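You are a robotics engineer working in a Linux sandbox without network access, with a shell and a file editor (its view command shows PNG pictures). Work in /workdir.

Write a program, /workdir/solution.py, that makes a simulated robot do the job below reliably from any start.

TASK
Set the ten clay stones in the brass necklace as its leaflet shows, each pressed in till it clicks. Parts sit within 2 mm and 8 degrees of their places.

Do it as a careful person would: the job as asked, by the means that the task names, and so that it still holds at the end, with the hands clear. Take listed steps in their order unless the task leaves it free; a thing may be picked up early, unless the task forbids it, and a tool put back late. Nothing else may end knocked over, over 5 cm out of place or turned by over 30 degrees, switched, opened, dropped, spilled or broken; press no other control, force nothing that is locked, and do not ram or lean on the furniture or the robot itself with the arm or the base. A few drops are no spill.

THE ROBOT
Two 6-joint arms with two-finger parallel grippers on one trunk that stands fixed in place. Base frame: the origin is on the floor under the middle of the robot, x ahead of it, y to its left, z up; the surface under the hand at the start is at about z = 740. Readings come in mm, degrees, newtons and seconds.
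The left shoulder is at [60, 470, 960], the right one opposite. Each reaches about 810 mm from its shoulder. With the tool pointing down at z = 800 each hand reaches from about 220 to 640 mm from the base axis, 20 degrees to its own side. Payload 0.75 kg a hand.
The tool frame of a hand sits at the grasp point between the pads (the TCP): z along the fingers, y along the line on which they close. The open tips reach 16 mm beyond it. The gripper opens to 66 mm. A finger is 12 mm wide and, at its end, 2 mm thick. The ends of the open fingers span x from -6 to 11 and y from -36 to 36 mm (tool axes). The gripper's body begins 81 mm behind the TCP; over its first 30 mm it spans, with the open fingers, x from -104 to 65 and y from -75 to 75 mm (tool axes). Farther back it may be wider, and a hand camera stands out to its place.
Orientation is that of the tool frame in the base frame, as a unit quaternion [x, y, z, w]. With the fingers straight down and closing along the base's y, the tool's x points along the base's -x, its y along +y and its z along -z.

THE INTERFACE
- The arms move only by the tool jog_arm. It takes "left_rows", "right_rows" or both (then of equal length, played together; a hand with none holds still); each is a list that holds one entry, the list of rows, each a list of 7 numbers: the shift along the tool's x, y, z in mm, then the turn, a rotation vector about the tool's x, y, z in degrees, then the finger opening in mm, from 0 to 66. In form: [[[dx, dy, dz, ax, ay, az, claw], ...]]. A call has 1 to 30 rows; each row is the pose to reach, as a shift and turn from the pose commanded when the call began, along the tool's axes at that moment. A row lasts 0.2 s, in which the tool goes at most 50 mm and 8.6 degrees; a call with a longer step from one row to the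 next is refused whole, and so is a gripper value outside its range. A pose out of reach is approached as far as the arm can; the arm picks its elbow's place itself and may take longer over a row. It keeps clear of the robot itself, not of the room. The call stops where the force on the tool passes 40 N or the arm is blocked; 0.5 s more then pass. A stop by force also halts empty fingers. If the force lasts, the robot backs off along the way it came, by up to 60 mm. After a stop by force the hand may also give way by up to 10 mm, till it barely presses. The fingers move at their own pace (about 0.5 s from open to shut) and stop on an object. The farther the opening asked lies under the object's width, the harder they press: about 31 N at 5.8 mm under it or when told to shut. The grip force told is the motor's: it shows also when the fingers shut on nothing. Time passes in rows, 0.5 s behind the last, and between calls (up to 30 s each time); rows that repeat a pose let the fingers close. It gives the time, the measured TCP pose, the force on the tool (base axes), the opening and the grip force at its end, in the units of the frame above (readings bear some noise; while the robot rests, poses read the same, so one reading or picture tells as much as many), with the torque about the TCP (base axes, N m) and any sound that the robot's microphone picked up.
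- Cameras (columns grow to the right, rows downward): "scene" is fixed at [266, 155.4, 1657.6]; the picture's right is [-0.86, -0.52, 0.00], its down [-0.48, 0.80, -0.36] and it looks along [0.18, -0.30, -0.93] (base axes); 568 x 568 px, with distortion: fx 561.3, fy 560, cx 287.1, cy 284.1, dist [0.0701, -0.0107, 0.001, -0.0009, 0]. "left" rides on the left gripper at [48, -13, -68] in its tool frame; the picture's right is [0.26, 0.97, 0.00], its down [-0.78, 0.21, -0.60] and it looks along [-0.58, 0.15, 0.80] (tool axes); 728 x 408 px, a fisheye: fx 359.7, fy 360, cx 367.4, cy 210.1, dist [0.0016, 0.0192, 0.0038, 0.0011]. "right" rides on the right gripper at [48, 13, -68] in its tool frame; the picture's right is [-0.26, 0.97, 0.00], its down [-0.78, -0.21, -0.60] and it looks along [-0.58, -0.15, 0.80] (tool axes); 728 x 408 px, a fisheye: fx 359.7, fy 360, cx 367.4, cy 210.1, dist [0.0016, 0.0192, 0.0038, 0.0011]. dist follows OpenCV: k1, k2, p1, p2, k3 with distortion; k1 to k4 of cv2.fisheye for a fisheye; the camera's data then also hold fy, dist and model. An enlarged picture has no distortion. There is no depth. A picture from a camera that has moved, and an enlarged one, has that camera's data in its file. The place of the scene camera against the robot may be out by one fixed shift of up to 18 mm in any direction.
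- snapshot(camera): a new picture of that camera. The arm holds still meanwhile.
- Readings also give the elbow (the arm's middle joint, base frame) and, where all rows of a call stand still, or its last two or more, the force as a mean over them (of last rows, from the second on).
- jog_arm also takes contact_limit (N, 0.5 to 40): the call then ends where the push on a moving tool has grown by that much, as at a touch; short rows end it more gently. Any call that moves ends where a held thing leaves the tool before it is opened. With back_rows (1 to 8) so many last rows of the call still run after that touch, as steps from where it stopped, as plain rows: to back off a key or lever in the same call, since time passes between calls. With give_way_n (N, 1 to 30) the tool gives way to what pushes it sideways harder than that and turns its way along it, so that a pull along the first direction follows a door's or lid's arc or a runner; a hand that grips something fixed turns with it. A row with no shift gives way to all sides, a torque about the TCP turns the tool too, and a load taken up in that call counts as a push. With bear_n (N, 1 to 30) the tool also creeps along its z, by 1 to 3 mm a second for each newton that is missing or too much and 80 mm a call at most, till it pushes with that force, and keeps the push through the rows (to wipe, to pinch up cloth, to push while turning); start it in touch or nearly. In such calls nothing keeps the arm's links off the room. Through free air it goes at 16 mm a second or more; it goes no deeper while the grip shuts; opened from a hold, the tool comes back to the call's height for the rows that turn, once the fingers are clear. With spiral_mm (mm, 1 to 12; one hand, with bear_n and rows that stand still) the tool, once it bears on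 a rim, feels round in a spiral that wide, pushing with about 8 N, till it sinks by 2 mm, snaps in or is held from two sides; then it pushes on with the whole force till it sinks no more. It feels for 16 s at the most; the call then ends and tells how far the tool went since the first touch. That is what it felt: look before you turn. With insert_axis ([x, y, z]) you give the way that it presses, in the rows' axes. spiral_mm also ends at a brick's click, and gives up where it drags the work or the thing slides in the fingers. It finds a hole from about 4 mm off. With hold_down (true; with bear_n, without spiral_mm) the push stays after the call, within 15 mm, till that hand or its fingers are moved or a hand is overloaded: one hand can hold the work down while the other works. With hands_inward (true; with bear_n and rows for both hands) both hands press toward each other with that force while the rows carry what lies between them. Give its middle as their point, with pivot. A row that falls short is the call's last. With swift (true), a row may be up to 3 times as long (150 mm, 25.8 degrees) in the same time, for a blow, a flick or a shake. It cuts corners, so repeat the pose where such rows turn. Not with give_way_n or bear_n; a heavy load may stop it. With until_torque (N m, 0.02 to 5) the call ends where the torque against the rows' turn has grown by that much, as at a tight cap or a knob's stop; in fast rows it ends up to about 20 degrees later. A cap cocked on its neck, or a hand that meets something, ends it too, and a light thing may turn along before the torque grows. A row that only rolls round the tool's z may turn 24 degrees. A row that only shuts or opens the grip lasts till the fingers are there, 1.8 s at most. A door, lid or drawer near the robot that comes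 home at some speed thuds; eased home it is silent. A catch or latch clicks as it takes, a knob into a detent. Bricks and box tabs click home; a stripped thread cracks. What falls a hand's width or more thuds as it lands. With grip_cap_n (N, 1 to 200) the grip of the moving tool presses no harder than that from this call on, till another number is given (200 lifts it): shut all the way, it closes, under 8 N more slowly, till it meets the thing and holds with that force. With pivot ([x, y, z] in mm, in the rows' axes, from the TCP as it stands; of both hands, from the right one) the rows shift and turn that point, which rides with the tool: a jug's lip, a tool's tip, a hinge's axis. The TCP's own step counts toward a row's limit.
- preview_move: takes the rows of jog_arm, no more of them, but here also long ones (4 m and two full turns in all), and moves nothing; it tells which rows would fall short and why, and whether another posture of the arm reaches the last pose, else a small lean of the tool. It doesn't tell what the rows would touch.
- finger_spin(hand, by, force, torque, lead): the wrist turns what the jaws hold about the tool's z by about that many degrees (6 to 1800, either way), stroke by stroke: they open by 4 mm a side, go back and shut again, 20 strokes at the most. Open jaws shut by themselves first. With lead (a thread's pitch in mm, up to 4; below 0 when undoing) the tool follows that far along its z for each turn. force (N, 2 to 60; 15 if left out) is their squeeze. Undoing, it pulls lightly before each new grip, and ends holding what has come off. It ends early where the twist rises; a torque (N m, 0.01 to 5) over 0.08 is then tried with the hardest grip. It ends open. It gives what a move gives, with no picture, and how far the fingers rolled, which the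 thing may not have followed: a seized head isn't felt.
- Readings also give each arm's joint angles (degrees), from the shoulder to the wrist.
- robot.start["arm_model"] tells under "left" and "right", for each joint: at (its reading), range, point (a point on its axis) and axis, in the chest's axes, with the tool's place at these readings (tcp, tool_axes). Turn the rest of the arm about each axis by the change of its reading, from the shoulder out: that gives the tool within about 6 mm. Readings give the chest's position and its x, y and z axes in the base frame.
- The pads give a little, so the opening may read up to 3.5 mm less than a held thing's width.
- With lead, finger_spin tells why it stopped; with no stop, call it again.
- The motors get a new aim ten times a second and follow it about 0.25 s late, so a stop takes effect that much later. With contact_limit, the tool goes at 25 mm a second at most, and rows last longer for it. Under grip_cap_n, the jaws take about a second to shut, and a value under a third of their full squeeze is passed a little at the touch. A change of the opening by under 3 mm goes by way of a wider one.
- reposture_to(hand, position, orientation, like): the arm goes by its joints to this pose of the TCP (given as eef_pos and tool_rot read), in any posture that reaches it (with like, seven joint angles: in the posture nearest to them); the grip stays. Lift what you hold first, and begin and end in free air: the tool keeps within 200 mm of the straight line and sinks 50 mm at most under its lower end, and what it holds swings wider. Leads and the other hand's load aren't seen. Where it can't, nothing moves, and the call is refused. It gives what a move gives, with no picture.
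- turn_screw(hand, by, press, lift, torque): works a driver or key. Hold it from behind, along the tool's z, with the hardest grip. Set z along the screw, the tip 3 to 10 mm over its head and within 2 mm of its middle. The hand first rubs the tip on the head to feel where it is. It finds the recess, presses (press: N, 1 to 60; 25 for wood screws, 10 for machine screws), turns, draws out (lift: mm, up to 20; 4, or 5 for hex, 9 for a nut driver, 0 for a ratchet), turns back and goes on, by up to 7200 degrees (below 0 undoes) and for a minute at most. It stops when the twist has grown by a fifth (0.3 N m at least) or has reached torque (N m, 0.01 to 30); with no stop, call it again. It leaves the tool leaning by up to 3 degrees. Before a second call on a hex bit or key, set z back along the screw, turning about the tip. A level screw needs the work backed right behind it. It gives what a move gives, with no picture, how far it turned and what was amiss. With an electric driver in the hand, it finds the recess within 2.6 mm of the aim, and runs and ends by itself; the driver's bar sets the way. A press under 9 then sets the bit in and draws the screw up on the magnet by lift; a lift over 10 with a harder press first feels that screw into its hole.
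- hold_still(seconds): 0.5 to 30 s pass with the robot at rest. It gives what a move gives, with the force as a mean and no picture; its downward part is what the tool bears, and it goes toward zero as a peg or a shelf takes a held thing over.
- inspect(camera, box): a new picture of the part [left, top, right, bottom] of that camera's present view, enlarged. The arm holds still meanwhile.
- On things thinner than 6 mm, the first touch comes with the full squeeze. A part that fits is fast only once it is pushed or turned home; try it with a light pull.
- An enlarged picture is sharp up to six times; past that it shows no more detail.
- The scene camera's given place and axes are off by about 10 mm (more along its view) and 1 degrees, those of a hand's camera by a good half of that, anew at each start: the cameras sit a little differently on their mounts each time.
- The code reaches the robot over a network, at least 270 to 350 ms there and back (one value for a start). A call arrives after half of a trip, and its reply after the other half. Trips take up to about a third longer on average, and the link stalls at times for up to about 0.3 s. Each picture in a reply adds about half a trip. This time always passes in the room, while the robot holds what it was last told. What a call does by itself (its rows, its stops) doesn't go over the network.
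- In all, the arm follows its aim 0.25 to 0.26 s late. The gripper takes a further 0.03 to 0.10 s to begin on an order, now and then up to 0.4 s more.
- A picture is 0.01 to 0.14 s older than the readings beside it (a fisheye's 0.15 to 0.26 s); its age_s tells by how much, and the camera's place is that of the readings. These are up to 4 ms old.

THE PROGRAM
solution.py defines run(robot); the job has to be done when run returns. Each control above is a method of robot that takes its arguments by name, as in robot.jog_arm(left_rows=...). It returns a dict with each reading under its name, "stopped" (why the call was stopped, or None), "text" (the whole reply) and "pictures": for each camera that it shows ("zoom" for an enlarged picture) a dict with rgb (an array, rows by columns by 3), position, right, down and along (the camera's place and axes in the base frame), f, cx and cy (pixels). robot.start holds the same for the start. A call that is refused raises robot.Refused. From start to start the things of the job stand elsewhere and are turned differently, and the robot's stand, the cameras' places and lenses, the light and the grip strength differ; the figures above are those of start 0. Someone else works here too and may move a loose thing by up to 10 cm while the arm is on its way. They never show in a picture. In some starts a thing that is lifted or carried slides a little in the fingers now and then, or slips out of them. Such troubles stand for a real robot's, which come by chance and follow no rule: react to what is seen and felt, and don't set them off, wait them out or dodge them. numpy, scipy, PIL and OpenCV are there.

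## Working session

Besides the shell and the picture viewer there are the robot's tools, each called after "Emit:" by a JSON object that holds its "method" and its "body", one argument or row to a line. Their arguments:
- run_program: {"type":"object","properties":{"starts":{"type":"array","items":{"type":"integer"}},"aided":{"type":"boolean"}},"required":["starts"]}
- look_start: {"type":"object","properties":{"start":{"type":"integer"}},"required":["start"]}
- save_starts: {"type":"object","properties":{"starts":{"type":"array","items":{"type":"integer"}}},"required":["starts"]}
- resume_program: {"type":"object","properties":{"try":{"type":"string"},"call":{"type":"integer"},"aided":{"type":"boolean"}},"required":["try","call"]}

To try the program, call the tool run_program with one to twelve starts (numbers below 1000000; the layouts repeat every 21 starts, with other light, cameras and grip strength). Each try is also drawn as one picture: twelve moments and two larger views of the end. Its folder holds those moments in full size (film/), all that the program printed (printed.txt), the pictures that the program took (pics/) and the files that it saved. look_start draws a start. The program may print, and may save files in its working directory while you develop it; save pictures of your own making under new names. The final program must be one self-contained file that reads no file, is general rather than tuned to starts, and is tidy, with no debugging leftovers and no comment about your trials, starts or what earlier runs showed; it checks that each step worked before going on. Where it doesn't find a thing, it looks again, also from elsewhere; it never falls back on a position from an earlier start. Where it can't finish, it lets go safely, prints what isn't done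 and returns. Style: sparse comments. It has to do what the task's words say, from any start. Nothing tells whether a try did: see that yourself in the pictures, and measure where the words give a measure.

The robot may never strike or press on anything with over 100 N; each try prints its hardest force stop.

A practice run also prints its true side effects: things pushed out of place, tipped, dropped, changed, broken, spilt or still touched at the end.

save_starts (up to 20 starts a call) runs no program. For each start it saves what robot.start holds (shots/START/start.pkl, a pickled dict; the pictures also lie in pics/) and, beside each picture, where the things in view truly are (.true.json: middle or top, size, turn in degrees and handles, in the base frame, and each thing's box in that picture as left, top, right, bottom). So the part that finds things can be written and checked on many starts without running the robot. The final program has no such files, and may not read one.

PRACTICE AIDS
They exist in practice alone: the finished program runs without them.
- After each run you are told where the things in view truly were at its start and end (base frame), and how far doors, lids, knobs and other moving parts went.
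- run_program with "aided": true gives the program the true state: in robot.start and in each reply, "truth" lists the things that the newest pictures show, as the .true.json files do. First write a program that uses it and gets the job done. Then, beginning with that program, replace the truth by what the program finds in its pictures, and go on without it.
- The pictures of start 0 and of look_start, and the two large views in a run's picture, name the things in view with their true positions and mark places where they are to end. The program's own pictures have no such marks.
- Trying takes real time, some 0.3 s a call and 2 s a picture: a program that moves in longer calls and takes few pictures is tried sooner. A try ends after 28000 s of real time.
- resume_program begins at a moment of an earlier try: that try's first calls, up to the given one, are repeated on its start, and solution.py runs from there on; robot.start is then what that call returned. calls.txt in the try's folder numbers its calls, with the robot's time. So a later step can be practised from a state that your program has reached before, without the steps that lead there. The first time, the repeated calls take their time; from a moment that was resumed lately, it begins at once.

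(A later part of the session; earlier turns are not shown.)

```bash
cd /workdir && cat parts/0* parts/10* parts/20* parts/30*
```

```text
"""Sets the ten clay stones in the brass necklace, in the leaflet's order. Units: mm, degrees, N."""
import re

import cv2
import numpy as np
from scipy.optimize import linear_sum_assignment
from scipy.spatial.transform import Rotation

inv, norm = np.linalg.inv, np.linalg.norm
TABLE, PAD = 740.0, 750.0
RIM, LIP, CUP_FLOOR = 5.0, 3.7, 1.6


class Trouble(Exception):
    """A step did not work out."""


class Lost(Trouble):
    """A stone is nowhere to be seen."""


def frame(shift=(0, 0, 0), turn=(0, 0, 0)):
    pose = np.eye(4)
    pose[:3, :3] = cv2.Rodrigues(np.radians(np.asarray(turn, float)))[0]
    pose[:3, 3] = shift
    return pose


def screw(six):
    return frame(six[:3], six[3:])


def unscrew(pose):
    return np.r_[pose[:3, 3], Rotation.from_matrix(pose[:3, :3]).as_rotvec(degrees=True)]


def level(x, y, z, yaw=0.0):
    return frame((x, y, z), (0, 0, yaw))


def raised(pose, height):
    return frame((0, 0, height)) @ pose


def yaw_of(pose):
    return np.degrees(np.arctan2(pose[1, 0] - pose[0, 1], pose[0, 0] + pose[1, 1]))


def tilt_of(pose):
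    return np.degrees(np.arccos(np.clip(pose[2, 2], -1, 1)))


def wrap(angle, period=360.0):
    return (angle + period / 2) % period - period / 2


def apply(pose, points):
    return np.asarray(points) @ pose[:3, :3].T + pose[:3, 3]


def unit(vectors):
    return vectors / (norm(vectors, axis=-1, keepdims=True) + 1e-12)


def spread(*sigmas):
    return np.diag(np.square(np.array(sigmas, float)))


def compass(count):
    angles = (np.arange(count) + 0.5) * 2 * np.pi / count
    return np.c_[np.cos(angles), np.sin(angles)]


def lift(flat, z):
    return np.c_[flat, np.full(len(flat), z)]


def resample(loop, values, count):
    """Picks values at even steps along a closed line."""
    loop, values = np.vstack([loop, loop[:1]]), np.vstack([values, values[:1]])
    run = np.r_[0, np.cumsum(norm(np.diff(loop, axis=0), axis=1))]
    steps = (np.arange(count) + 0.5) / count * run[-1]
    return np.column_stack([np.interp(steps, run, column) for column in values.T])


class Kind:
    """A kind of stone. Its frame lies in its underside, with x along a petal, the long axis or the tip."""

    # Inset from the outline and height, up the stone's side.
    PROFILE = ((0.0, 0.9), (0.0, 7.8), (0.09, 8.45), (0.35, 9.07), (0.77, 9.6), (1.32, 10.0), (1.95, 10.27), (2.64, 10.36))

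    def __init__(self, name, outline, period, grips, colour=None, tints=(), petal=None):
        self.name, self.period, self.colour = name, period, colour
        self.grips = np.array(grips)
        self.tints = np.array(tints, 'f4')
        self.normals = compass(360)
        self.outline = outline(self.normals)
        self.radius = norm(self.outline, axis=1).max()
        self.area = cv2.contourArea(self.outline.astype('f4'))
        self.middle = np.array([cv2.moments(self.outline.astype('f4'))['m10'] / self.area, 0, 0])
        self.body = np.vstack([lift((self.outline - inset * self.normals)[::3], z) for inset, z in self.PROFILE])
        self.petal_length = petal[0] if petal else 0
        if petal:
            self.petals = self.flower(*petal)
            self.body = np.vstack([self.body, self.petals[0]])

    def flower(self, length, *half_widths):
        shares = np.array([0.3, 0.45, 0.6, 0.75, 0.88, 0.96, 1.0])
        half = np.c_[shares * length, np.r_[half_widths, 0], 11.85 - 0.58 * shares ** 2]
        line = np.vstack([half, half[-2::-1] * (1, -1, 1)])
        along = np.tile(np.diff(line, axis=0), (2, 1))
        points = np.tile(line[:-1], (2, 1)) + along * np.repeat((0.25, 0.75), len(line) - 1)[:, None]
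        return [np.vstack([apply(level(0, 0, 0, turn), each) for turn in range(0, 360, self.period)])
                for each in (points, points + 0.01 * along, points + 0.01 * np.cross((0, 0, 1), along))]

    def rim(self, gap):
        """Points and outward normals of the outline, moved out by gap."""
        edge = self.outline + gap * self.normals
        count = int(cv2.arcLength(edge.astype('f4'), True) / 1.3)
        both = resample(edge, np.c_[edge, self.normals], count)
        return both[:, :2], both[:, 2:]

    def shows(self, rgb):
        """Where a picture has this kind's colour. Yellow clay differs from brass by its hue alone."""
        red, green, blue = np.moveaxis(rgb, -1, 0)
        light = red + green + blue
        alike = (norm(rgb / (light[..., None] + 1) - self.colour, axis=-1) < 0.1) & (light > 60)
        return alike & (abs(green - blue - 0.835 * (red - blue)) < 0.075 * (red - blue)) if self is YELLOW else alike

    def width(self, angle):
        """Width between the fingers for a hand turned by this angle against the stone."""
        return np.ptp(self.outline @ np.array([-np.sin(np.radians(angle)), np.cos(np.radians(angle))]), axis=0)


def disc(radius):
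    return lambda n: radius * n


def square(half, corner):
    return lambda n: np.sign(n) * (half - corner) + corner * n


def oval(*half):
    return lambda n: n * np.square(half) / norm(n * half, axis=1, keepdims=True)


def teardrop(radius, reach, tip):
    return lambda n: np.where(tip + reach * n[:, :1] > radius, tip * n + (reach, 0), radius * n)


TURNS = range(0, 360, 9)
LARGE = Kind('large daisy', disc(17.0), 45, TURNS, petal=(12.5, 1.32, 1.76, 2.02, 1.98, 1.64, 0.96))
SMALL = Kind('small daisy', disc(12.5), 72, TURNS, petal=(9.25, 1.55, 2.11, 2.38, 2.38, 1.99, 1.17))
PINK = Kind('pink square', square(9.5, 4.15), 90, (0, 90, 180, 270), (0.47, 0.19, 0.34),
            [(0.7, -1.0, 0.3), (0.3, -1.15, 0.85)])
TEAL = Kind('teal oval', oval(11.5, 8.0), 180, (0, 180), (0.16, 0.43, 0.41), [(-1.0, 0.5, 0.5), (-1.0, 0.15, 0.85)])
YELLOW = Kind('yellow round', disc(7.5), 9, TURNS, (0.49, 0.42, 0.09), [(0.7, 0.3, -1.0), (-1.6, 2.3, -0.9)])
PURPLE = Kind('purple teardrop', teardrop(11.5, 15.95, 3.15), 360, (0, 9, 18, 162, 171, 180, 189, 198, 342, 351),
              (0.28, 0.22, 0.51), [(0.0, -0.9, 1.0)])
KINDS = LARGE, SMALL, PINK, TEAL, YELLOW, PURPLE
TABLE_COLOUR = np.array([106, 125, 109], 'f4')

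# The settings in the leaflet's order. The necklace's x points from the pendant to the ring's gap.
SETTINGS = ((LARGE, -43.5, 0.0),
            (SMALL, -30.37, 35.86), (SMALL, -30.37, -35.86),
            (PINK, -8.72, 61.27), (PINK, -8.72, -61.27),
            (TEAL, 20.65, 72.42), (TEAL, 20.65, -72.42),
            (YELLOW, 47.78, 73.56), (YELLOW, 47.78, -73.56),
            (PURPLE, -88.28, 0.0))
RIM_WIDTH, FOOT, WIRE, STONE_HEIGHT = 2.42, 0.4, 1.55, 10.4
PAD_HALF = np.array([122.5, 110.0])
RING = lift(62.35 * compass(160)[7:-7] + (40.0, 0), 1.7)
CUPS = [(lift(kind.rim(RIM_WIDTH)[0] + (x, y), RIM), lift(kind.rim(RIM_WIDTH)[1], 0)) for kind, x, y in SETTINGS]

# Corners of the finger on the tool's +y side, with y counted from its inner face.
FINGER_TIP = np.array([(-1.25, -0.07, 15.95), (8.55, 0.02, 16.05), (8.55, 1.89, 16.05), (-1.25, 1.89, 15.95)])
FINGER_WAIST = np.array([(-12.1, 2.95, -14.1), (14.55, 0.0, -13.9), (14.55, 15.06, -13.9), (-12.1, 15.06, -14.1)])


def fingers(corners, opening):
    return [(corners + (0, opening / 2, 0)) * (1, side, 1) for side in (1, -1)]


def off_pad(pad, place):
    """How far a place lies outside the pad."""
    return (abs(apply(inv(pad), place)[:2]) - PAD_HALF).max()


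def settings_for(kind):
    return [index for index, (each, _, _) in enumerate(SETTINGS) if each is kind]


def seat(index, turn=0.0):
    return level(*SETTINGS[index][1:], CUP_FLOOR, turn)


def picture_pose(picture):
    u, _, vt = np.linalg.svd(np.c_[picture['right'], picture['down'], picture['along']])
    pose = frame(picture['position'])
    pose[:3, :3] = u @ vt
    return pose


class View:
    """An enlarged, undistorted picture of a hand's camera."""

    def __init__(self, picture, arm):
        self.arm, self.opening = arm, arm.width
        self.rgb = cv2.GaussianBlur(picture['rgb'] * arm.gain, (0, 0), 0.7)
        self.focal, self.centre = picture['f'], np.array([picture['cx'], picture['cy']])
        self.joints = arm.ik(picture_pose(picture) @ inv(arm.given_mount))
        self.clear = np.zeros(self.rgb.shape[:2], 'u1')
        self.clear[4:-4, 4:-4] = 1
        self.open = self.clear.copy()
        if arm.mount is not None:
            corners = np.vstack([FINGER_TIP, FINGER_TIP + 2.1 * (FINGER_WAIST - FINGER_TIP)])
            for finger in fingers(corners, self.opening):
                self.cover(self.clear, apply(inv(arm.mount), finger), 0.6)

    @property
    def camera(self):
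        return self.arm.true_pose(self.joints) @ self.arm.mount

    def project(self, points):
        return points[..., :2] / np.maximum(points[..., 2:], 1.0) * self.focal + self.centre

    def cover(self, mask, points, margin):
        """Clears the mask where a convex body (camera frame) hides the view."""
        hull = cv2.convexHull(np.clip(self.project(points), -9000, 9000).round().astype('i4'))
        cv2.fillConvexPoly(mask, hull, 0)
        cv2.polylines(mask, [hull], True, 0, int(2 * margin * self.focal / 100) + 3)

    def sample(self, image, pixels, mode=cv2.INTER_LINEAR):
        pixels = np.clip(pixels, -9000, 9000).astype('f4')
        return cv2.remap(image, pixels[..., 0], pixels[..., 1], mode)

    def brass(self, limit):
        """How brassy each pixel is. A low limit makes shaded and shining brass look alike."""
        return limit * np.tanh(1.9 * (np.sqrt(self.rgb[..., 0] + 10) - np.sqrt(self.rgb[..., 2] + 10)) / limit)


class Edges:
    """Edges of a model in one view. They run from bright inside to dark outside in the given image.

    shape(pose) gives the model's edge points and, for each, a point ahead on the edge and a point outside it.
    Points between the heights in wall tell nothing about the model's height.
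    """

    def __init__(self, view, image, mask, shape, faintest, wall=(0, 0)):
        self.view, self.image, self.mask = view, image, mask
        self.shape, self.faintest, self.wall = shape, faintest, wall

    def find(self, pose, reach):
        view = self.view
        points, ahead, outside = self.shape(pose)
        at = view.project(apply(pose, points))
        along = unit(view.project(apply(pose, ahead)) - at)
        across = along[:, ::-1] * (1, -1)
        across *= np.sign(((view.project(apply(pose, outside)) - at) * across).sum(1))[:, None]
        step = max(0.5, reach / 30)
        offsets = np.arange(-reach - 2 * step, reach + 2.1 * step, step)
        lines = at[:, None] + offsets[:, None] * across[:, None]
        profile = sum(view.sample(self.image, lines + k * along[:, None]) for k in (-1.5, 0, 1.5)) / 3
        clear = view.sample(self.mask, lines, cv2.INTER_NEAREST) > 0
        slope = (profile[:, :-2] - profile[:, 2:]) / (2 * step)
        left, mid, right = slope[:, :-2], slope[:, 1:-1], slope[:, 2:]
        offsets = offsets[2:-2]
        peaks = mid * ((mid >= left) & (mid >= right) & clear[:, :-4] & clear[:, 4:])
        best = np.arange(len(at)), np.argmax(peaks * np.exp(-0.5 * (offsets / reach) ** 2), axis=1)
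        bend = np.minimum(left[best] - 2 * mid[best] + right[best], -1e-9)
        offset = offsets[best[1]] + step * np.clip(0.5 * (left[best] - right[best]) / bend, -1, 1)
        visible = clear[:, clear.shape[1] // 2]
        found = visible & (peaks[best] > self.faintest)
        return points[found], (at + offset[:, None] * across)[found], across[found], visible.sum()


class Fit:
    """The pose of a model in the camera frame that best explains its edges, near a guess of known covariance."""

    def __init__(self, edges, guess, covariance, reaches):
        self.pose, prior = guess, inv(covariance)
        for reach in reaches:
            found = [each.find(self.pose, reach) for each in edges]
            scale = max(reach / 4, 0.6)
            for _ in range(4):
                parts = [self.linearise(each, *f[:3]) for each, f in zip(edges, found)]
                miss, slopes = np.concatenate([p[0] for p in parts]), np.vstack([p[1] for p in parts])
                weights = 1 / (1 + (miss / scale) ** 2) / (1.5 * scale) ** 2
                information = prior + slopes.T @ (slopes * weights[:, None])
                pull = slopes.T @ (weights * miss) - prior @ unscrew(inv(guess) @ self.pose)
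                self.pose = self.pose @ screw(np.linalg.solve(information, pull))
        self.covariance = inv(information)
        self.change = unscrew(inv(guess) @ self.pose)
        self.matched = int((abs(miss) < reaches[-1] / 2).sum())
        self.share = self.matched / max(sum(f[3] for f in found), 1)

    def linearise(self, edges, points, pixels, across):
        view, seen = edges.view, apply(self.pose, points)
        miss = ((pixels - view.project(seen)) * across).sum(1)
        slope = np.c_[across, -(across * seen[:, :2]).sum(1) / seen[:, 2]] * view.focal / seen[:, 2:]
        slope = slope @ self.pose[:3, :3]
        slope[(points[:, 2] > edges.wall[0]) & (points[:, 2] < edges.wall[1]), 2] = 0
        return miss, np.c_[slope, np.radians(np.cross(points, slope))]


def finger_edges(view):
    lines = ((FINGER_WAIST[0], FINGER_TIP[0], 30, (0, -1, 0)), (FINGER_TIP[0], FINGER_TIP[1], 12, (0, -1, 0)),
             (FINGER_TIP[2], FINGER_WAIST[2], 30, (1, 0, 0)))
    points = np.vstack([np.linspace(a, b, n + 4)[2:-2] for a, b, n, _ in lines])
    ahead = points + np.vstack([np.tile(0.01 * (b - a), (n, 1)) for a, b, n, _ in lines])
    outside = points + np.vstack([np.tile(out, (n, 1)) for _, _, n, out in lines])
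    shape = [np.vstack(fingers(each, view.opening)) for each in (points, ahead, outside)]
    return Edges(view, -np.sqrt(view.rgb[..., 1] + 10), view.open, lambda pose: shape, 0.3)


def brass_edges(view, pose, mask, limit):
    """The outline of the cups and the ring against the pad."""
    eye, bare = inv(pose)[:3, 3], mask.copy()
    for cup, _ in CUPS:
        view.cover(bare, apply(pose, np.vstack([cup, cup * (1, 1, 0)])), 0)
    tangents = np.gradient(RING, axis=0)
    sides = unit(np.cross(tangents, RING - eye))
    for piece in np.array_split(np.hstack([RING + WIRE * sides, RING - WIRE * sides]), len(RING) // 5):
        view.cover(bare, apply(pose, piece.reshape(-1, 3)), 0)
    cups, normals = (np.vstack(each) for each in zip(*CUPS))
    cups[((eye - cups) * normals).sum(1) > 0, 2] = FOOT
    points = np.vstack([cups, RING + WIRE * sides, RING - WIRE * sides])
    along = np.vstack([np.cross((0, 0, 1), normals), tangents, tangents])
    outward = np.vstack([normals, sides, -sides])
    beside = view.project(apply(pose, points + (1.2 + 3 * pose[2, 3] / view.focal) * outward))
    keep = view.sample(bare, beside[None], cv2.INTER_NEAREST)[0] > 0
    shape = [each[keep] for each in (points, points + 0.1 * along, points + 0.1 * outward)]
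    return Edges(view, view.brass(limit), mask, lambda _: shape, 0.3)


def above_lip(kind, pose):
    """The part of a stone's body that no cup hides, for its pose against the necklace."""
    body = kind.body.copy()
    if any(each is kind and norm(pose[:2, 3] - (x, y)) < 5 for each, x, y in SETTINGS):
        body[:, 2] += np.maximum(LIP - apply(pose, body)[:, 2], 0)
    return body


def stone_edges(view, kind, mask, necklace=None):
    """Petals or outline of a stone. With the necklace's pose given, the stone is seen against pad and brass."""
    def outline(pose):
        body = kind.body if necklace is None else above_lip(kind, inv(necklace) @ pose)
        pixels = view.project(apply(pose, body))
        hull = cv2.convexHull(pixels.astype('f4'), returnPoints=False)[:, 0]
        line = resample(pixels[hull], body[hull], 960)
        return line[::8], line[1::8], line[::8] + 0.02 * (line[::8] - (0, 0, 6))
    if kind.petal_length:
        return Edges(view, np.sqrt(view.rgb[..., 2] + 10), mask, lambda pose: kind.petals, 0.3)
    return Edges(view, view.rgb @ kind.tints[0 if necklace is None else -1], mask, outline, 2.5, (1.0, 7.0))


def landmark_edges(view, kind, mask, necklace, place):
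    """The edges of a stone that is set at a place of the necklace, as part of the necklace."""
    edges = stone_edges(view, kind, mask, necklace)
    shape = [apply(place, each)[::3 if kind.petal_length else 2] for each in edges.shape(necklace @ place)]
    return Edges(view, edges.image, mask, lambda _: shape, edges.faintest)


def fit_stone(view, kind, guesses, covariance, reach, necklace=None, mask=None, share=0.7):
    """The best fit of a stone from guesses in the camera frame, each right within reach. None if there is none."""
    edges = stone_edges(view, kind, view.clear if mask is None else mask, necklace)
    scale = view.focal / guesses[0][2, 3]
    reaches = np.maximum(np.geomspace(reach, 0.45, 4) * scale, 2)
    fit = max((Fit([edges], guess, covariance, reaches) for guess in guesses), key=lambda each: each.matched)
    note('stonefit', kind.name, fit.pose, fit.matched, fit.share, guesses[:1], necklace)  #dev
    return fit if fit.matched >= 30 and fit.share > share else None


def tipped(poses, angle):
    """The poses of a stone, upright and tipped about its middle to six sides."""
    tilts = [frame((0, 0, 5), tilt) @ frame((0, 0, -5)) for tilt in lift(np.vstack([(0, 0), angle * compass(6)]), 0)]
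    return [pose @ tilt for tilt in tilts for pose in poses]


def better(plain, other):
    """The plain fit, unless the other explains clearly more."""
    return other if other and (not plain or other.matched > 1.1 * plain.matched) else plain


def ground_points(centre, half, step, z):
    steps = np.arange(-half, half + step / 2, step)
    x, y = np.meshgrid(centre[0] + steps, centre[1] + steps, indexing='ij')
    return np.dstack([x, y, np.full_like(x, z)])


def search_necklace(view, guess, filled, turns, scales):
    """Coarse pose of the necklace in the camera frame, within 200 mm of the guess."""
    step, half = 1.5, 150
    red, green, blue = cv2.split(view.rgb)
    brass = ((red > 1.35 * blue + 6) & (red > green)).astype('f4') - 0.3
    pixels = view.project(apply(guess, ground_points((0, 0), 330, step, RIM - 1)))
    ground = view.sample(brass * view.clear, pixels)
    best = -np.inf, None
    for turn in turns:
        for scale in scales:
            def drawn(points):
                return (apply(level(0, 0, 0, turn), points)[:, 1::-1] * scale / step + half / step).round().astype('i4')
            template = np.zeros((int(2 * half / step) + 1,) * 2, 'f4')
            cv2.polylines(template, [drawn(RING)], False, 1, 2)
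            for index, (kind, x, y) in enumerate(SETTINGS):
                cup = drawn(lift(kind.outline[::6] + RIM_WIDTH * kind.normals[::6] + (x, y), 0))
                if index in filled:
                    cv2.polylines(template, [cup], True, 0.6, 2)
                else:
                    cv2.fillPoly(template, [cup], 1)
            _, score, _, (column, row) = cv2.minMaxLoc(cv2.matchTemplate(ground, template, cv2.TM_CCORR))
            if score > best[0]:
                pose = guess @ level(row * step + half - 330, column * step + half - 330, 0, turn)
                pose[:3, 3] /= scale
                best = score, pose
    return best[1]


class Ground:
    """A view laid flat on a level plane, at one pixel to the millimetre."""

    def __init__(self, view, centre, half, z):
        self.view, self.points = view, ground_points(centre, half, 1.0, z)
        seen = apply(inv(view.camera), self.points)
        pixels = view.project(seen)
        self.clear = (view.sample(view.clear, pixels, cv2.INTER_NEAREST) > 0) & (norm(seen, axis=2) < 430)
        blur = max(0.4 * view.focal / max(np.median(norm(seen, axis=2)), 120) - 0.7, 0.01)
        self.rgb = view.sample(cv2.GaussianBlur(view.rgb, (0, 0), blur), pixels)
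        self.light = self.rgb.sum(2)
        colour = self.rgb / (self.light[..., None] + 1)
        green = colour @ np.array([-1, 2, -1], 'f4')
        self.table = self.clear & (cv2.blur(green, (3, 3)) > 0.055) & (colour[..., 2] > 0.25) & (self.light > 90)

    def blobs(self, kind):
        """Places and turns at which a coloured stone may lie."""
        mask = cv2.morphologyEx((self.clear & kind.shows(self.rgb)).astype('u1'), cv2.MORPH_OPEN, np.ones((3, 3), 'u1'))
        _, _, stats, middles = cv2.connectedComponentsWithStats(mask)
        for area, (column, row) in zip(stats[1:, cv2.CC_STAT_AREA], middles[1:].round().astype(int)):
            if 0.55 < area / kind.area < 3.5:
                yield row, column, range(0, kind.period, 30)

    def flowers(self, kind):
        """Places and turns at which a daisy may lie, from the rhythm of its petals."""
        count, half = 360 // kind.period, int(kind.petal_length)
        x, y = np.mgrid[-half:half + 1, -half:half + 1]
        ring = (abs(np.hypot(x, y) / kind.petal_length - 0.68) < 0.22).astype('f4')
        ring /= ring.sum()
        wave = ring * np.exp(1j * count * np.arctan2(y, x))
        wave -= ring * wave.sum()
        real, imaginary, mean = (cv2.filter2D(self.light, -1, k.astype('f4')) for k in (wave.real, wave.imag, ring))
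        contrast = np.sqrt(np.maximum(cv2.filter2D(self.light ** 2, -1, ring) - mean ** 2, 0))
        score = (np.hypot(real, imaginary) / (contrast + 0.1 * mean + 5) * self.clear).astype('f4')
        for row, column in np.argwhere((score > 0.3) & (score == cv2.dilate(score, np.ones((15, 15), 'u1')))):
            yield row, column, [np.degrees(np.arctan2(imaginary[row, column], real[row, column])) / count]

    def on_paper(self, row, column, kind):
        around = (np.array([row, column]) + (kind.radius + 9) * compass(24)).round().astype(int)
        around = tuple(np.clip(around, 0, len(self.light) - 1).T)
        paper = self.clear & ~self.table & (self.light > 200)
        return paper[around].sum() > 0.5 * self.clear[around].sum()

    def has_colour(self, kind, pose):
        pixels = self.view.project(apply(pose, lift(0.6 * kind.outline[::12], STONE_HEIGHT)))[None]
        clear = self.view.sample(self.view.clear, pixels, cv2.INTER_NEAREST) > 0
        return kind.shows(self.view.sample(self.view.rgb, pixels))[clear].sum() > 0.55 * clear.sum()

    def stones(self, kind, pad, necklace):
        """True poses of the stones of a kind in this view. On the pad or at its edge they may lie tipped."""
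        view, camera, found = self.view, self.view.camera, []
        top, reach, share = (11, 1.5, 0.7) if kind.petal_length else (5, 3, 0.55)
        for row, column, turns in self.flowers(kind) if kind.petal_length else self.blobs(kind):
            if self.on_paper(row, column, kind):
                continue

            def place(z):
                ray = self.points[row, column] - camera[:3, 3]
                return camera[:3, 3] + ray * (z + top - camera[2, 3]) / ray[2] - (0, 0, top)

            def guesses(z):
                return [inv(camera) @ level(*place(z), turn) @ frame(-kind.middle) for turn in turns]
            outside = off_pad(pad, place(PAD))
            behind = inv(camera) @ necklace if outside < 0 else None
            in_cup = any(norm((necklace @ seat(index))[:2, 3] - place(PAD + 3)[:2]) < 8 for index in range(len(SETTINGS)))
            floor = TABLE if outside > 0 else PAD + 3 * in_cup
            fit = fit_stone(view, kind, guesses(floor), spread(3, 3, 1.2, 0.3, 0.3, 15), reach, behind, share=share)
            if fit and (abs(fit.change[2]) > 4.5 or norm(fit.change[3:5]) > 3):
                fit = None
            if outside < kind.radius + 3:
                other = fit_stone(view, kind, tipped(guesses(PAD + 3), 20), spread(3, 3, 3, 7, 7, 15), reach, behind, share=0.78)
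                fit = better(fit, other) if other and abs(other.change[2]) < 11 else fit
            if fit and (kind.petal_length or self.has_colour(kind, fit.pose)):
                found.append(camera @ fit.pose)
        return found

cat: 'parts/0*': No such file or directory
```

```bash
cd /workdir && cat parts/40* parts/50* parts/60*
```

```text
def turned(axis, degrees):
    """Rotation matrices about y (axis 1) or z (axis 2), for any array of angles."""
    cos, sin = np.cos(np.radians(degrees)), np.sin(np.radians(degrees))
    a, b = (axis + 1) % 3, (axis + 2) % 3
    matrix = np.zeros(np.shape(degrees) + (3, 3))
    matrix[..., axis, axis] = 1
    matrix[..., a, a], matrix[..., b, b], matrix[..., a, b], matrix[..., b, a] = cos, cos, -sin, sin
    return matrix


def tool_pose(position, yaw, pitch=0.0):
    """Fingers down; the camera looks toward yaw, and a pitch below zero leans the tips that way."""
    axes = turned(2, yaw) @ turned(1, 180.0 + np.asarray(pitch))
    pose = np.zeros(axes.shape[:-2] + (4, 4))
    pose[..., :3, :3], pose[..., :3, 3], pose[..., 3, 3] = axes, position, 1
    return pose


HAND_BODY = np.array([(x, side * y, z) for side in (1, -1) for x, y, z in
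                      ((-113, 25, -115), (-103, 25, -92), (-80, 25, -135), (25, 75, -81), (-25, 75, -81), (65, 20, -72))])
TRUNK_X, TRUNK_TOP, LEAFLET_LEAN = 195.0, 875.0, 0.52
WIDE, MIDDLE, NARROW = (160, 0, 568, 408), (200, 0, 528, 328), (225, 30, 505, 310)


def body_points(pose):
    return np.einsum('...ij,kj->...ki', pose[..., :3, :3], HAND_BODY) + pose[..., None, :3, 3]


def forward_reach(pose):
    """How far ahead the foot of the leaning leaflet must be for the hand to stay off it."""
    body = body_points(pose)
    aside = abs(body[..., 1] - pose[..., None, 1, 3])
    return (body[..., 0] - LEAFLET_LEAN * (body[..., 2] - TABLE) + 0.23 * aside).max(-1)


def trunk_overlap(pose):
    body = body_points(pose)
    return np.clip(np.minimum(TRUNK_X - body[..., 0], TRUNK_TOP - body[..., 2]).max(-1), 0, None)


class Arm:
    """One arm: its kinematics, the errors of its readings and the slack that friction leaves in its joints."""

    # Offsets of the six joints, then a shift and turn of the base, then of the tool.
    ERRORS = (0.5, 0.5, 0.5, 3, 3, 3, 8, 8, 5, 0.4, 0.4, 0.4, 1.5, 1, 1.5, 0.2, 0.3, 0.2)
    SLACK = np.array([(-0.13, -2.2, -0.4, -0.16, -0.16, -0.16), (0.13, 0.0, 0.4, 0.16, 0.16, 0.16)])
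    STIFFNESS = np.array([3.3, 4.0, 3.9, 0.3, 2.5, 0.3])  # N m per degree
    WORK_CENTRE = frame((450, -50, PAD))

    def __init__(self, robot, side, clicks):
        self.robot, self.side, self.sign, self.clicks = robot, side, 1 if side == 'left' else -1, clicks
        model = robot.start['arm_model'][side]
        points = np.array(model['point'])
        upper = points[3] - points[1]
        self.shoulder = points[1] + robot.start['chest position']
        self.upper, self.fore, self.hand = norm(upper), norm(points[5] - points[3]), norm(model['tcp'] - points[5])
        outward = np.cross(model['axis'][1], (0, 0, 1))
        self.bend = np.degrees(np.arctan2(upper @ outward, upper[2])) - model['at'][1]
        self.take(robot.start)
        self.given_mount = inv(self.fk(self.joints)) @ picture_pose(robot.start['pictures'][side])
        self.mount, self.gain, self.errors = None, np.ones(3, 'f4'), np.zeros(len(self.ERRORS))
        self.aim, self.opening = self.joints.copy(), 66.0
        self.slack, self.heading, self.moved = self.SLACK.copy(), np.ones(6, int), np.zeros(6)
        self.fence = 510.0

    def take(self, reply):
        pose = frame(reply[self.side + '_eef_pos'])
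        pose[:3, :3] = Rotation.from_quat(reply[self.side + '_tool_rot']).as_matrix()
        self.joints, self.width = self.ik(pose), reply[self.side + '_gripper_width']
        self.clicks += re.findall('snap|pop', reply.get('heard') or '')
        self.reply = reply  #dev
        if reply.get('heard') or reply['stopped']: say('   !!', reply.get('heard'), reply['stopped'])  #dev

    def fk(self, q):
        waist = turned(2, q[0])
        forearm = waist @ turned(1, q[1] + q[2])
        pose = np.eye(4)
        pose[:3, :3] = forearm @ turned(2, q[3]) @ turned(1, q[4]) @ turned(2, q[5])
        pose[:3, 3] = (self.shoulder + self.upper * (waist @ turned(1, q[1] + self.bend))[:, 2]
                       + self.fore * forearm[:, 2] + self.hand * pose[:3, 2])
        return pose

    def wrist(self, pose):
        return pose[..., :3, 3] - self.hand * pose[..., :3, 2] - self.shoulder

    def ik(self, pose):
        """Elbow-up joint angles, for one pose or an array of them."""
        wrist = self.wrist(pose)
        reach = np.clip(norm(wrist, axis=-1), 100, self.upper + self.fore - 2)
        slope = np.degrees(np.arctan2(norm(wrist[..., :2], axis=-1), wrist[..., 2]))
        waist = np.degrees(np.arctan2(wrist[..., 1], wrist[..., 0]))
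        upper, fore = (np.degrees(np.arccos((a * a + reach ** 2 - b * b) / (2 * a * reach)))
                       for a, b in ((self.upper, self.fore), (self.fore, self.upper)))
        hand = np.swapaxes(turned(2, waist) @ turned(1, slope + fore), -1, -2) @ pose[..., :3, :3]
        angles = (np.arctan2(hand[..., 1, 2], hand[..., 0, 2]), np.arccos(np.clip(hand[..., 2, 2], -1, 1)),
                  np.arctan2(hand[..., 2, 1], -hand[..., 2, 0]))
        return np.stack([waist, slope - upper - self.bend, upper + fore + self.bend, *np.degrees(angles)], axis=-1)

    def true_pose(self, q, errors=None):
        errors = self.errors if errors is None else errors
        base = self.WORK_CENTRE @ screw(errors[6:12]) @ inv(self.WORK_CENTRE)
        return base @ self.fk(q + errors[:6]) @ screw(errors[12:])

    def joints_for(self, pose):
        base = self.WORK_CENTRE @ screw(self.errors[6:12]) @ inv(self.WORK_CENTRE)
        return self.ik(inv(base) @ pose @ inv(screw(self.errors[12:]))) - self.errors[:6]

    @property
    def pose(self):
        return self.true_pose(self.joints)

    def jacobian(self, point):
        """Shift of a point of the tool and turn of the tool, per degree of each joint."""
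        here = self.pose @ frame(point)
        moved = [self.true_pose(self.joints + 0.01 * each) @ frame(point) for each in np.eye(6)]
        return np.array([np.r_[(m - here)[:3, 3], unscrew(m @ inv(here))[3:]] for m in moved]).T / 0.01

    def play(self, aims, holds=1):
        """Commands the joint angles one after the other."""
        steps, last = [], self.aim
        for aim in aims:
            leap = unscrew(inv(self.fk(last)) @ self.fk(aim))
            count = int(max(norm(leap[:3]) / 42, norm(leap[3:]) / 7.8)) + 1
            steps += list(np.linspace(last, aim, count + 1)[1:])
            last = aim
        steps += [last] * holds
        for first in range(0, len(steps), 21):
            back, batch = inv(self.fk(self.aim)), steps[first:first + 21]
            rows = [unscrew(back @ self.fk(q)).tolist() + [self.opening] for q in batch]
            reply = self.robot.jog_arm(**{self.side + '_rows': [rows]})
            self.take(reply)
            if reply['stopped']:
                self.aim, self.moved = self.joints.copy(), np.zeros(6)
                raise Trouble(f'the {self.side} arm was stopped ({reply["stopped"]})')
            self.aim = batch[-1]

    def follow(self, path, free=True):
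        """Goes through the joint angles, leading each joint by the slack for the way it turns."""
        self.learn_slack()
        start, last, aims = self.joints, self.joints.copy(), []
        aim = self.aim
        for q in path:
            moves = abs(q - last) > 0.025
            self.heading = np.where(moves, q > last, self.heading)
            last = np.where(moves, q, last)
            aim = np.where(moves, q + self.slack[self.heading, range(6)], aim)
            aims.append(aim)
        self.play(aims)
        self.moved = free * (abs(np.array(path) - start).max(0) > 0.025)
        note('follow', self.side, start, np.array(path), self.aim, self.joints, self.heading, self.slack, free)  #dev

    def learn_slack(self):
        """Corrects the slack by how far the joints that last moved freely came to rest from their aims."""
        lag = self.moved * (self.aim - self.joints - self.slack[self.heading, range(6)])
        edge = self.slack[self.heading, range(6)] + 0.7 * lag
        usual = np.ptp(self.SLACK, axis=0)
        width = np.clip(np.ptp(self.slack, axis=0) + 0.25 * lag * (2 * self.heading - 1), 0.6 * usual, 1.8 * usual)
        self.slack = np.array([edge - self.heading * width, edge + (1 - self.heading) * width])
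        self.moved = np.zeros(6)

    def nudge(self, goal, point, free=True):
        """A small, exact move of a point of the tool, by as few of the heavy joints as will do."""
        miss = np.r_[apply(goal, point) - apply(self.pose, point), unscrew(goal @ inv(self.pose))[3:]]
        weights = np.array([1, 1, 0.7, 0.6, 0.6, 0.5])
        slopes, miss = self.jacobian(point) * weights[:, None], miss * weights
        choices = []
        for heavy in np.ndindex(2, 2, 2):
            used = slopes * np.r_[heavy, 1, 1, 1]
            step = np.linalg.solve(used.T @ used + 0.01 * np.eye(6), used.T @ miss)
            cost = norm(used @ step - miss) ** 2 + np.dot(heavy, (0.5, 0.2 if step[1] > 0 else 6, 0.6))
            choices.append((cost, step))
        self.follow([self.joints + min(choices, key=lambda choice: choice[0])[1]], free)

    def lean(self, force, point):
        """Leads the joints so that a point of the tool presses straight down by so much more."""
        self.learn_slack()
        self.play([self.aim - np.degrees(self.jacobian(point)[2]) / 1000 * force / self.STIFFNESS], holds=2)

    def line(self, start, pose, pace):
        """Joint angles for a straight move of the tips that keeps the hand off the leaflet and the trunk."""
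        end, first = self.joints_for(pose), self.true_pose(start)
        count = int(max(norm((pose - first)[:3, 3]) / pace, abs(end - start).max() / 5)) + 1
        fences = [max(self.fence, forward_reach(each)) for each in (first, pose)]
        path = []
        for share in np.arange(1, count) / count:
            share = (share + (1 - np.cos(np.pi * share)) / 2) / 2
            between = self.true_pose(start + share * (end - start))
            between[:3, 3] = (first + share * (pose - first))[:3, 3]
            between[0, 3] -= max(forward_reach(between) - np.interp(share, (0, 1), fences), 0)
            between[[0, 2], 3] += trunk_overlap(between)
            path.append(self.joints_for(between))
        return path + [end]

    def move(self, *poses, pace=28):
        path = [self.joints]
        for pose in poses:
            path += self.line(path[-1], pose, pace)
        self.follow(path[1:])

    def travel(self, pose, height=PAD + 55):
        """Goes up to the given height, across, and down to the pose."""
        here = self.pose
        height = max(height, pose[2, 3] + 14)
        up = [raised(here, height - here[2, 3])] if here[2, 3] < height - 8 else []
        self.move(*up, raised(pose, height - pose[2, 3]), pose)

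    def grip(self, opening):
        self.opening = float(opening)
        self.play([])

    def look(self, box=WIDE):
        view = View(self.robot.inspect(camera=self.side, box=list(box))['pictures']['zoom'], self)
        self.joints = view.joints
        note('look', self.side, self.joints, self.errors, self.mount, self.gain, self.width, self.aim)  #dev
        return view

    def find_mount(self):
        """Finds the camera's true place on the hand from the outline of the fingers."""
        edges = []
        for opening in (24, 62):
            self.grip(opening)
            edges.append(finger_edges(self.look()))
        tries = [Fit(edges, inv(frame(shift) @ self.given_mount), spread(6, 6, 6, 0.7, 0.7, 0.7), (50, 35, 22, 14, 8, 4, 2, 2))
                 for shift in ((4, 0, 0), (-4, 0, 0), (12, 0, 0), (4, 8, 0), (4, -8, 0), (4, 0, 8), (4, 0, -8))]
        best = max(tries, key=lambda fit: fit.matched)
        if best.share < 0.6:
            return False
        self.mount = inv(best.pose)
        self.gain *= TABLE_COLOUR / np.median(edges[-1].view.rgb[:220, 120:600], axis=(0, 1))
        return True


class Necklace:
    """Tracks the necklace's place together with the errors of both arms, in one Kalman filter."""

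    VIEW_NOISE = spread(0.4, 0.4, 0.4, 0.08, 0.08, 0.08)

    def __init__(self, arms):
        self.arms, self.filled, self.found = arms, {}, False
        self.place = np.r_[Arm.WORK_CENTRE[:2, 3], 0.0]
        self.covariance = spread(100, 100, 10, *Arm.ERRORS * len(arms))

    @property
    def pose(self):
        return level(*self.place[:2], PAD, self.place[2])

    def loosen(self, shift, turn):
        self.covariance[:3, :3] += spread(shift, shift, turn)

    def columns(self, arm):
        first = 3 + len(Arm.ERRORS) * self.arms.index(arm)
        return np.r_[0:3, first:first + len(Arm.ERRORS)]

    def predict(self, view):
        """The necklace's pose in the camera frame, its slopes over the filter's state, and its covariance."""
        arm = view.arm

        def seen(state):
            camera = arm.true_pose(view.joints, state[3:-6]) @ screw(state[-6:]) @ arm.mount
            return inv(camera) @ level(*state[:2], PAD, state[2])
        state = np.r_[self.place, arm.errors, np.zeros(6)]
        pose = seen(state)
        slopes = np.array([unscrew(inv(pose) @ seen(state + 0.01 * each)) for each in np.eye(len(state))]).T / 0.01
        wide = np.zeros((6, len(self.covariance)))
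        wide[:, self.columns(arm)] = slopes[:, :-6]
        return pose, wide, wide @ self.covariance @ wide.T + slopes[:, -6:] @ self.VIEW_NOISE @ slopes[:, -6:].T

    def mask(self, view, pose, index):
        """The part of the view that is not hidden by the set stones in front of a setting."""
        mask = view.clear.copy()
        for other, place in self.filled.items():
            if other != index and norm((pose @ place)[:3, 3]) < norm((pose @ seat(index))[:3, 3]):
                view.cover(mask, apply(pose @ place, SETTINGS[other][0].body), 0.4)
        return mask

    def edges(self, view, pose, mask, limit):
        """The edges of the stones already set, nearest first, and of the brass that they leave in view."""
        edges, mask = [], mask.copy()
        for index in sorted(self.filled, key=lambda each: norm((pose @ seat(each))[:3, 3])):
            kind, place = SETTINGS[index][0], self.filled[index]
            edges.append(landmark_edges(view, kind, mask.copy(), pose, place))
            view.cover(mask, apply(pose @ place, above_lip(kind, place)), 0.4)
        return edges + [brass_edges(view, pose, mask, limit)]

    def measure(self, view, hidden=None, search=False):
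        """Fits the necklace in the view, but for what a body at the hidden points covers. None where it doesn't fit."""
        pose, _, covariance = self.predict(view)
        covariance = covariance + spread(1.5, 1.5, 0.3, 0.1, 0.1, 0.7)
        mask = view.clear.copy()
        if hidden is not None:
            view.cover(mask, hidden, 0.6)
        if search:
            pose = search_necklace(view, pose, self.filled, range(-40, 41, 4), (0.88, 0.94, 1.0, 1.06, 1.12))
            covariance = covariance + spread(3, 3, 3, 0.1, 0.1, 3)
            pose = Fit(self.edges(view, pose, mask, 5), pose, covariance, (20, 14, 9, 5)).pose
        edges, fits = self.edges(view, pose, mask, 5), []
        for shifts in ([(0, 0)], 3 * compass(6), 6 * compass(10)):
            fits += [Fit(edges, pose @ level(x, y, 0), covariance, (14, 9, 5, 3)) for x, y in shifts]
            rough = max(fits, key=lambda each: each.matched)
            if rough.share > 0.65:
                break
        fit = Fit(self.edges(view, rough.pose, mask, 25), rough.pose, covariance, (4, 3, 3))
        fit.change = unscrew(inv(pose) @ fit.pose)  #dev
        note('neckfit', fit.pose, fit.matched, fit.share, fit.change, dict(self.filled), hidden, rough.share, len(fits))  #dev
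        self.found = fit.matched > (120 if search else 35) and max(rough.share, fit.share) > 0.55
        return fit if self.found else None

    def learn(self, view, fit):
        """Updates the filter with a fit, relinearising where the step is large."""
        step = np.zeros(len(self.covariance))
        for _ in range(4):
            pose, slopes, covariance = self.predict(view)
            gain = self.covariance @ slopes.T @ inv(covariance + fit.covariance)
            change = gain @ (unscrew(inv(pose) @ fit.pose) + slopes @ step) - step
            step += change
            self.place += change[:3]
            for arm in self.arms:
                arm.errors += change[self.columns(arm)[3:]]
        self.covariance -= gain @ slopes @ self.covariance
        self.covariance = (self.covariance + self.covariance.T) / 2


PITCHES = np.arange(-36, 37, 4)
YAWS = np.arange(0, 360, 9)
GRIP_HEIGHT = 3.6
BLOCKED, REGRASP = 100.0, 12.0


def grasp_pose(place, yaw, pitch):
    """Tool pose that holds a stone standing at the place, with the fingertips clear of a setting's rim."""
    pose = tool_pose((0, 0, 0), yaw, pitch)
    near, far = FINGER_TIP[1, 0], FINGER_TIP[0, 0]
    along = (near + far) / 2 - 4.3 * np.clip(np.asarray(pitch) / 15, -1, 1)
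    slope = pose[..., 2, 0]
    pose[..., :3, 3] = place - pose[..., :3, 0] * along[..., None] - pose[..., :3, 2] * 16
    pose[..., 2, 3] += GRIP_HEIGHT - np.minimum((near - along) * slope, (far - along) * slope)
    return pose


def strain(arm, poses, fence):
    """How awkward tool poses are for an arm."""
    def over(value, limit, scale):
        return (np.maximum(value - limit, 0) / scale) ** 2
    reach, q = norm(arm.wrist(poses), axis=-1), arm.ik(poses)
    blocked = (reach > 601) | (q[..., 4] < 18) | (q[..., 4] > 120) | (abs(q[..., 5]) > 162) | (abs(q[..., 3]) > 100)
    return (BLOCKED * blocked + over(reach, 565, 14) + over(45, q[..., 4], 9) + (q[..., 5] / 150) ** 2
            + over(forward_reach(poses), fence, 4) + over(trunk_overlap(poses), 0, 3)
            + over(TABLE + 55, body_points(poses)[..., 2].min(-1), 10))


def vantage(arms, point, distance, turn=0.0, favourite=None):
    """An arm and a tool pose that see the point from the distance, turned against the line from the shoulder."""
    yaws, pitches = np.meshgrid(YAWS, PITCHES)
    options = []
    for arm in arms:
        sight = arm.given_mount[:3, 3] + distance * np.array([-0.4, 0.11 * arm.sign, 0.91])
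        poses = tool_pose((0, 0, 0), yaws, pitches)
        poses[..., :3, 3] = point - poses[..., :3, :3] @ sight
        bearing = np.degrees(np.arctan2(*(point - arm.shoulder)[1::-1]))
        costs = strain(arm, poses, arm.fence) + (pitches / 12) ** 2 + (wrap(yaws - bearing - turn) / 20) ** 2
        best = np.unravel_index(np.argmin(costs), costs.shape)
        options.append((costs[best] - 3 * (arm is favourite), arm, poses[best]))
    return min(options, key=lambda option: option[0])[1:]


def finger_room(kind, place, yaws, obstacles):
    """Free width beside the stone for the fingers, at each yaw of the hand."""
    offsets = np.vstack([obstacles, [(1e3, 1e3)]]) - place[:2]
    offsets = np.einsum('nij,ki->nkj', turned(2, yaws)[:, :2, :2], offsets)
    return np.where(abs(offsets[..., 0]) < 12, abs(offsets[..., 1]), 1e3).min(1) - kind.width(0) / 2


class Stop:
    """A place where a stone is picked up or put down, with the cost of each arm, yaw and pitch there."""

    def __init__(self, arms, kind, pose, obstacles, setting=None):
        self.pose, self.setting = pose, setting
        yaws = yaw_of(pose) + YAWS
        poses = grasp_pose(pose[:3, 3], yaws[:, None] + 0 * PITCHES, 0 * yaws[:, None] + PITCHES)
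        self.room = finger_room(kind, pose[:3, 3], yaws, obstacles)
        cramped = (np.maximum(15 - self.room, 0) / 3.5) ** 2 + 2 * np.maximum(7 - self.room, 0) ** 2
        self.costs = np.array([strain(arm, poses, max(arm.fence, pose[0, 3] + 20)) for arm in arms]) + cramped[:, None]


class Hop:
    """One carry: an arm grips a stone at its start, at an angle and pitch, and puts it down at a stop with a given turn."""

    def __init__(self, cost, arm, start, grip, pitch, stop, turn):
        self.cost, self.arm, self.start, self.grip, self.pitch = cost, arm, start, grip, pitch
        self.stop, self.turn = stop, turn

    def redirected(self, arms, stops):
        """The hop that takes the stone, as it is held, to the handiest of other stops."""
        costs = np.array([stop.costs[arms.index(self.arm), :, list(PITCHES).index(self.pitch)] for stop in stops])
        stop, yaw = np.unravel_index(np.argmin(costs), costs.shape)
        return Hop(costs.min(), self.arm, self.start, self.grip, self.pitch, stops[stop], (YAWS[yaw] - self.grip) % 360)

    def grasp(self, stone_pose):
        return grasp_pose(stone_pose[:3, 3], yaw_of(stone_pose) + self.grip, self.pitch)


def plan(arms, kind, start, goal, rests):
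    """The first hop of the cheapest way from the start to the goal, by way of two rests at most."""
    count = len(YAWS)
    grips = kind.grips // 9

    def hops(source, source_turns, target, remaining):
        turns = np.flatnonzero(np.isfinite(remaining))
        pick = source.costs[:, (np.array(source_turns)[:, None] + grips) % count] + (PITCHES / 16) ** 2
        put = target.costs[:, (turns[:, None] + grips) % count] + remaining[turns, None, None]
        return pick[:, :, None] + put[:, None], turns

    ends = [(goal, np.where(YAWS % kind.period == 0, 0, np.inf))]
    for _ in range(3):
        options = []
        for stop, remaining in ends:
            costs, turns = hops(start, [0], stop, remaining)
            arm, _, turn, grip, pitch = np.unravel_index(np.argmin(costs), costs.shape)
            options.append(Hop(costs.min(), arms[arm], start, kind.grips[grip], PITCHES[pitch], stop, YAWS[turns[turn]]))
        best = min(options, key=lambda hop: hop.cost)
        if best.cost < REGRASP * (1.5 if len(ends) == 1 else 3):
            break
        ends = ends[:1] + [(rest, REGRASP + np.min([hops(rest, range(count), *end)[0].min((0, 2, 3, 4)) for end in ends], 0))
                           for rest in rests]
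    return best
```

```bash
cd /workdir && cat parts/70* 
```

```text
PAD_EDGE = resample(*[PAD_HALF * np.array([(1, 1), (-1, 1), (-1, -1), (1, -1)])] * 2, 200)
BRASS = np.vstack([RING] + [cup for cup, _ in CUPS])
SURVEY = ((-90, 225), (100, 225))
WIDER_SURVEY = ((-160, 70), (160, 70), (0, 40), (-170, 200), (170, 200), (0, 200), (-120, 330), (120, 330), (0, 330))
SPARE_STANDS = ((340, 30), (340, -30), (260, 60), (260, -60), (380, 0))


class Stone:
    def __init__(self, kind, pose):
        self.kind, self.pose, self.jammed = kind, pose, False

    @property
    def place(self):
        return apply(self.pose, self.kind.middle)

    def seen_at(self, pose):
        turn = yaw_of(self.pose) - yaw_of(pose)
        self.pose = pose @ level(0, 0, 0, turn - wrap(turn, self.kind.period))


class Bench:
    """What is known about the things on the table, and the looking that keeps it up to date."""

    def __init__(self, robot):
        self.clicks = []
        self.arms = [Arm(robot, side, self.clicks) for side in ('left', 'right')]
        self.necklace = Necklace(self.arms)
        self.pad, self.loose, self.last_place, self.busy = None, [], {}, self.arms[1]

    def park(self):
        self.busy.travel(tool_pose((300, 430 * self.busy.sign, 900), -20 * self.busy.sign), PAD + 90)

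    def use(self, arm):
        if self.busy is not arm:
            self.park()
        self.busy = arm
        return arm

    def prepare(self):
        """Calibrates both arms on their fingers and on the necklace, and looks for the stones."""
        for arm in self.arms:
            self.use(arm)
            for shift in (0, 50, -50):
                arm.travel(tool_pose((370 + shift, 290 * arm.sign - 65, 880), -10 * arm.sign + shift))
                if arm.find_mount():
                    break
            else:
                raise Trouble(f'the {arm.side} fingers were not found in their camera')
            self.find_necklace(((305, 0), (210, -40), (210, 45)))
            if self.pad is None:
                self.pad = self.necklace.pose
            self.survey([(x, y * arm.sign) for x, y in SURVEY], lambda: len(self.loose) >= len(SETTINGS), arms=[arm])

    def view_necklace(self, distance, turn, held=None):
        """Looks for the necklace from a stand, past the body of a held stone. Gives the view and the fit."""
        arm = self.busy
        arm.travel(vantage([arm], self.necklace.pose[:3, 3], distance, turn)[1])
        view = arm.look()
        fit = self.necklace.measure(view, held, search=True)
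        say('necklace', arm.side, fit and (fit.matched, round(fit.share, 2)), self.necklace.place)  #dev
        if fit:
            self.necklace.learn(view, fit)
            for each in self.arms:
                each.fence = (self.necklace.pose if self.pad is None else self.pad)[0, 3] + 132
        return view, fit

    def find_necklace(self, stands, held=None):
        """Measures the necklace from as many stands (distance, turn) as given, with more stands to spare."""
        wanted = len(stands)
        for stand in stands + SPARE_STANDS:
            wanted -= bool(self.view_necklace(*stand, held)[1])
            if not wanted:
                return
        raise Trouble('the necklace was not found')

    def is_set(self, kind, pose):
        place = (inv(self.necklace.pose) @ pose)[:2, 3]
        return any(SETTINGS[index][0] is kind and norm(place - spot[:2, 3]) < kind.radius
                   for index, spot in self.necklace.filled.items())

    def note_stones(self, view, centre, half):
        """Enters the loose stones that the view shows around a place in the list, and gives them."""
        ground, seen = Ground(view, centre, half, TABLE + 6), []
        for kind in KINDS:
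            if all(index in self.necklace.filled for index in settings_for(kind)):
                continue
            for pose in ground.stones(kind, self.pad, self.necklace.pose):
                if self.is_set(kind, pose):
                    continue
                known = [stone for stone in self.loose
                         if stone.kind is kind and norm((stone.pose - pose)[:2, 3]) < kind.radius + 6]
                if not known:
                    known = [Stone(kind, pose)]
                    self.loose += known
                known[0].seen_at(pose)
                seen.append(known[0])
        say('stones', [(s.kind.name[:5], *np.r_[s.pose[:3, 3], yaw_of(s.pose), tilt_of(s.pose)].round(1).tolist()) for s in seen])  #dev
        return seen

    def forget(self, stone):
        self.loose.remove(stone)
        self.last_place[stone.kind] = stone.place

    def survey(self, places, done, distance=280, turn=0.0, arms=None):
        """Looks at places, given against the pad, until done."""
        for place in places:
            if done():
                break
            point = apply(self.pad, (*place, TABLE - PAD))
            arm, pose = vantage(arms or self.arms, point, distance, turn, self.busy)
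            self.use(arm).opening = 62.0
            arm.travel(pose)
            self.note_stones(arm.look(), point, 0.82 * distance)

    def stones(self, kind, wanted):
        """The loose stones of a kind. Where too few are known, it looks for more, first where one was lost."""
        def known():
            return [stone for stone in self.loose if stone.kind is kind]

        def enough():
            return len(known()) >= wanted
        places = np.array([(x, y * side) for side in (1, -1) for x, y in SURVEY + WIDER_SURVEY], float)
        if kind in self.last_place:
            lost = apply(inv(self.pad), self.last_place.pop(kind))[:2]
            for distance, turn in ((190, 0), (280, 0), (190, 60), (190, -60)):
                self.survey([lost], enough, distance, turn)
            places = places[np.argsort(norm(places - lost, axis=1))]
        self.survey(places, enough)
        self.survey(places, known, turn=60.0)
        return known()

    def obstacles(self, stone, height):
        """Outline points of what the fingers could meet when they hold the stone with its underside at a height."""
        necklace = self.necklace.pose
        bodies = [(each.kind, each.pose) for each in self.loose if each is not stone]
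        bodies += [(SETTINGS[index][0], necklace @ spot) for index, spot in self.necklace.filled.items()]
        points = [apply(pose, lift(kind.outline[::10], 0)) for kind, pose in bodies]
        if height < PAD - 4:
            points.append(apply(self.pad, lift(PAD_EDGE, 0)))
        elif height < PAD + 1.5:
            points.append(apply(necklace, BRASS))
        return np.vstack(points + [np.zeros((0, 3))])[:, :2]
```

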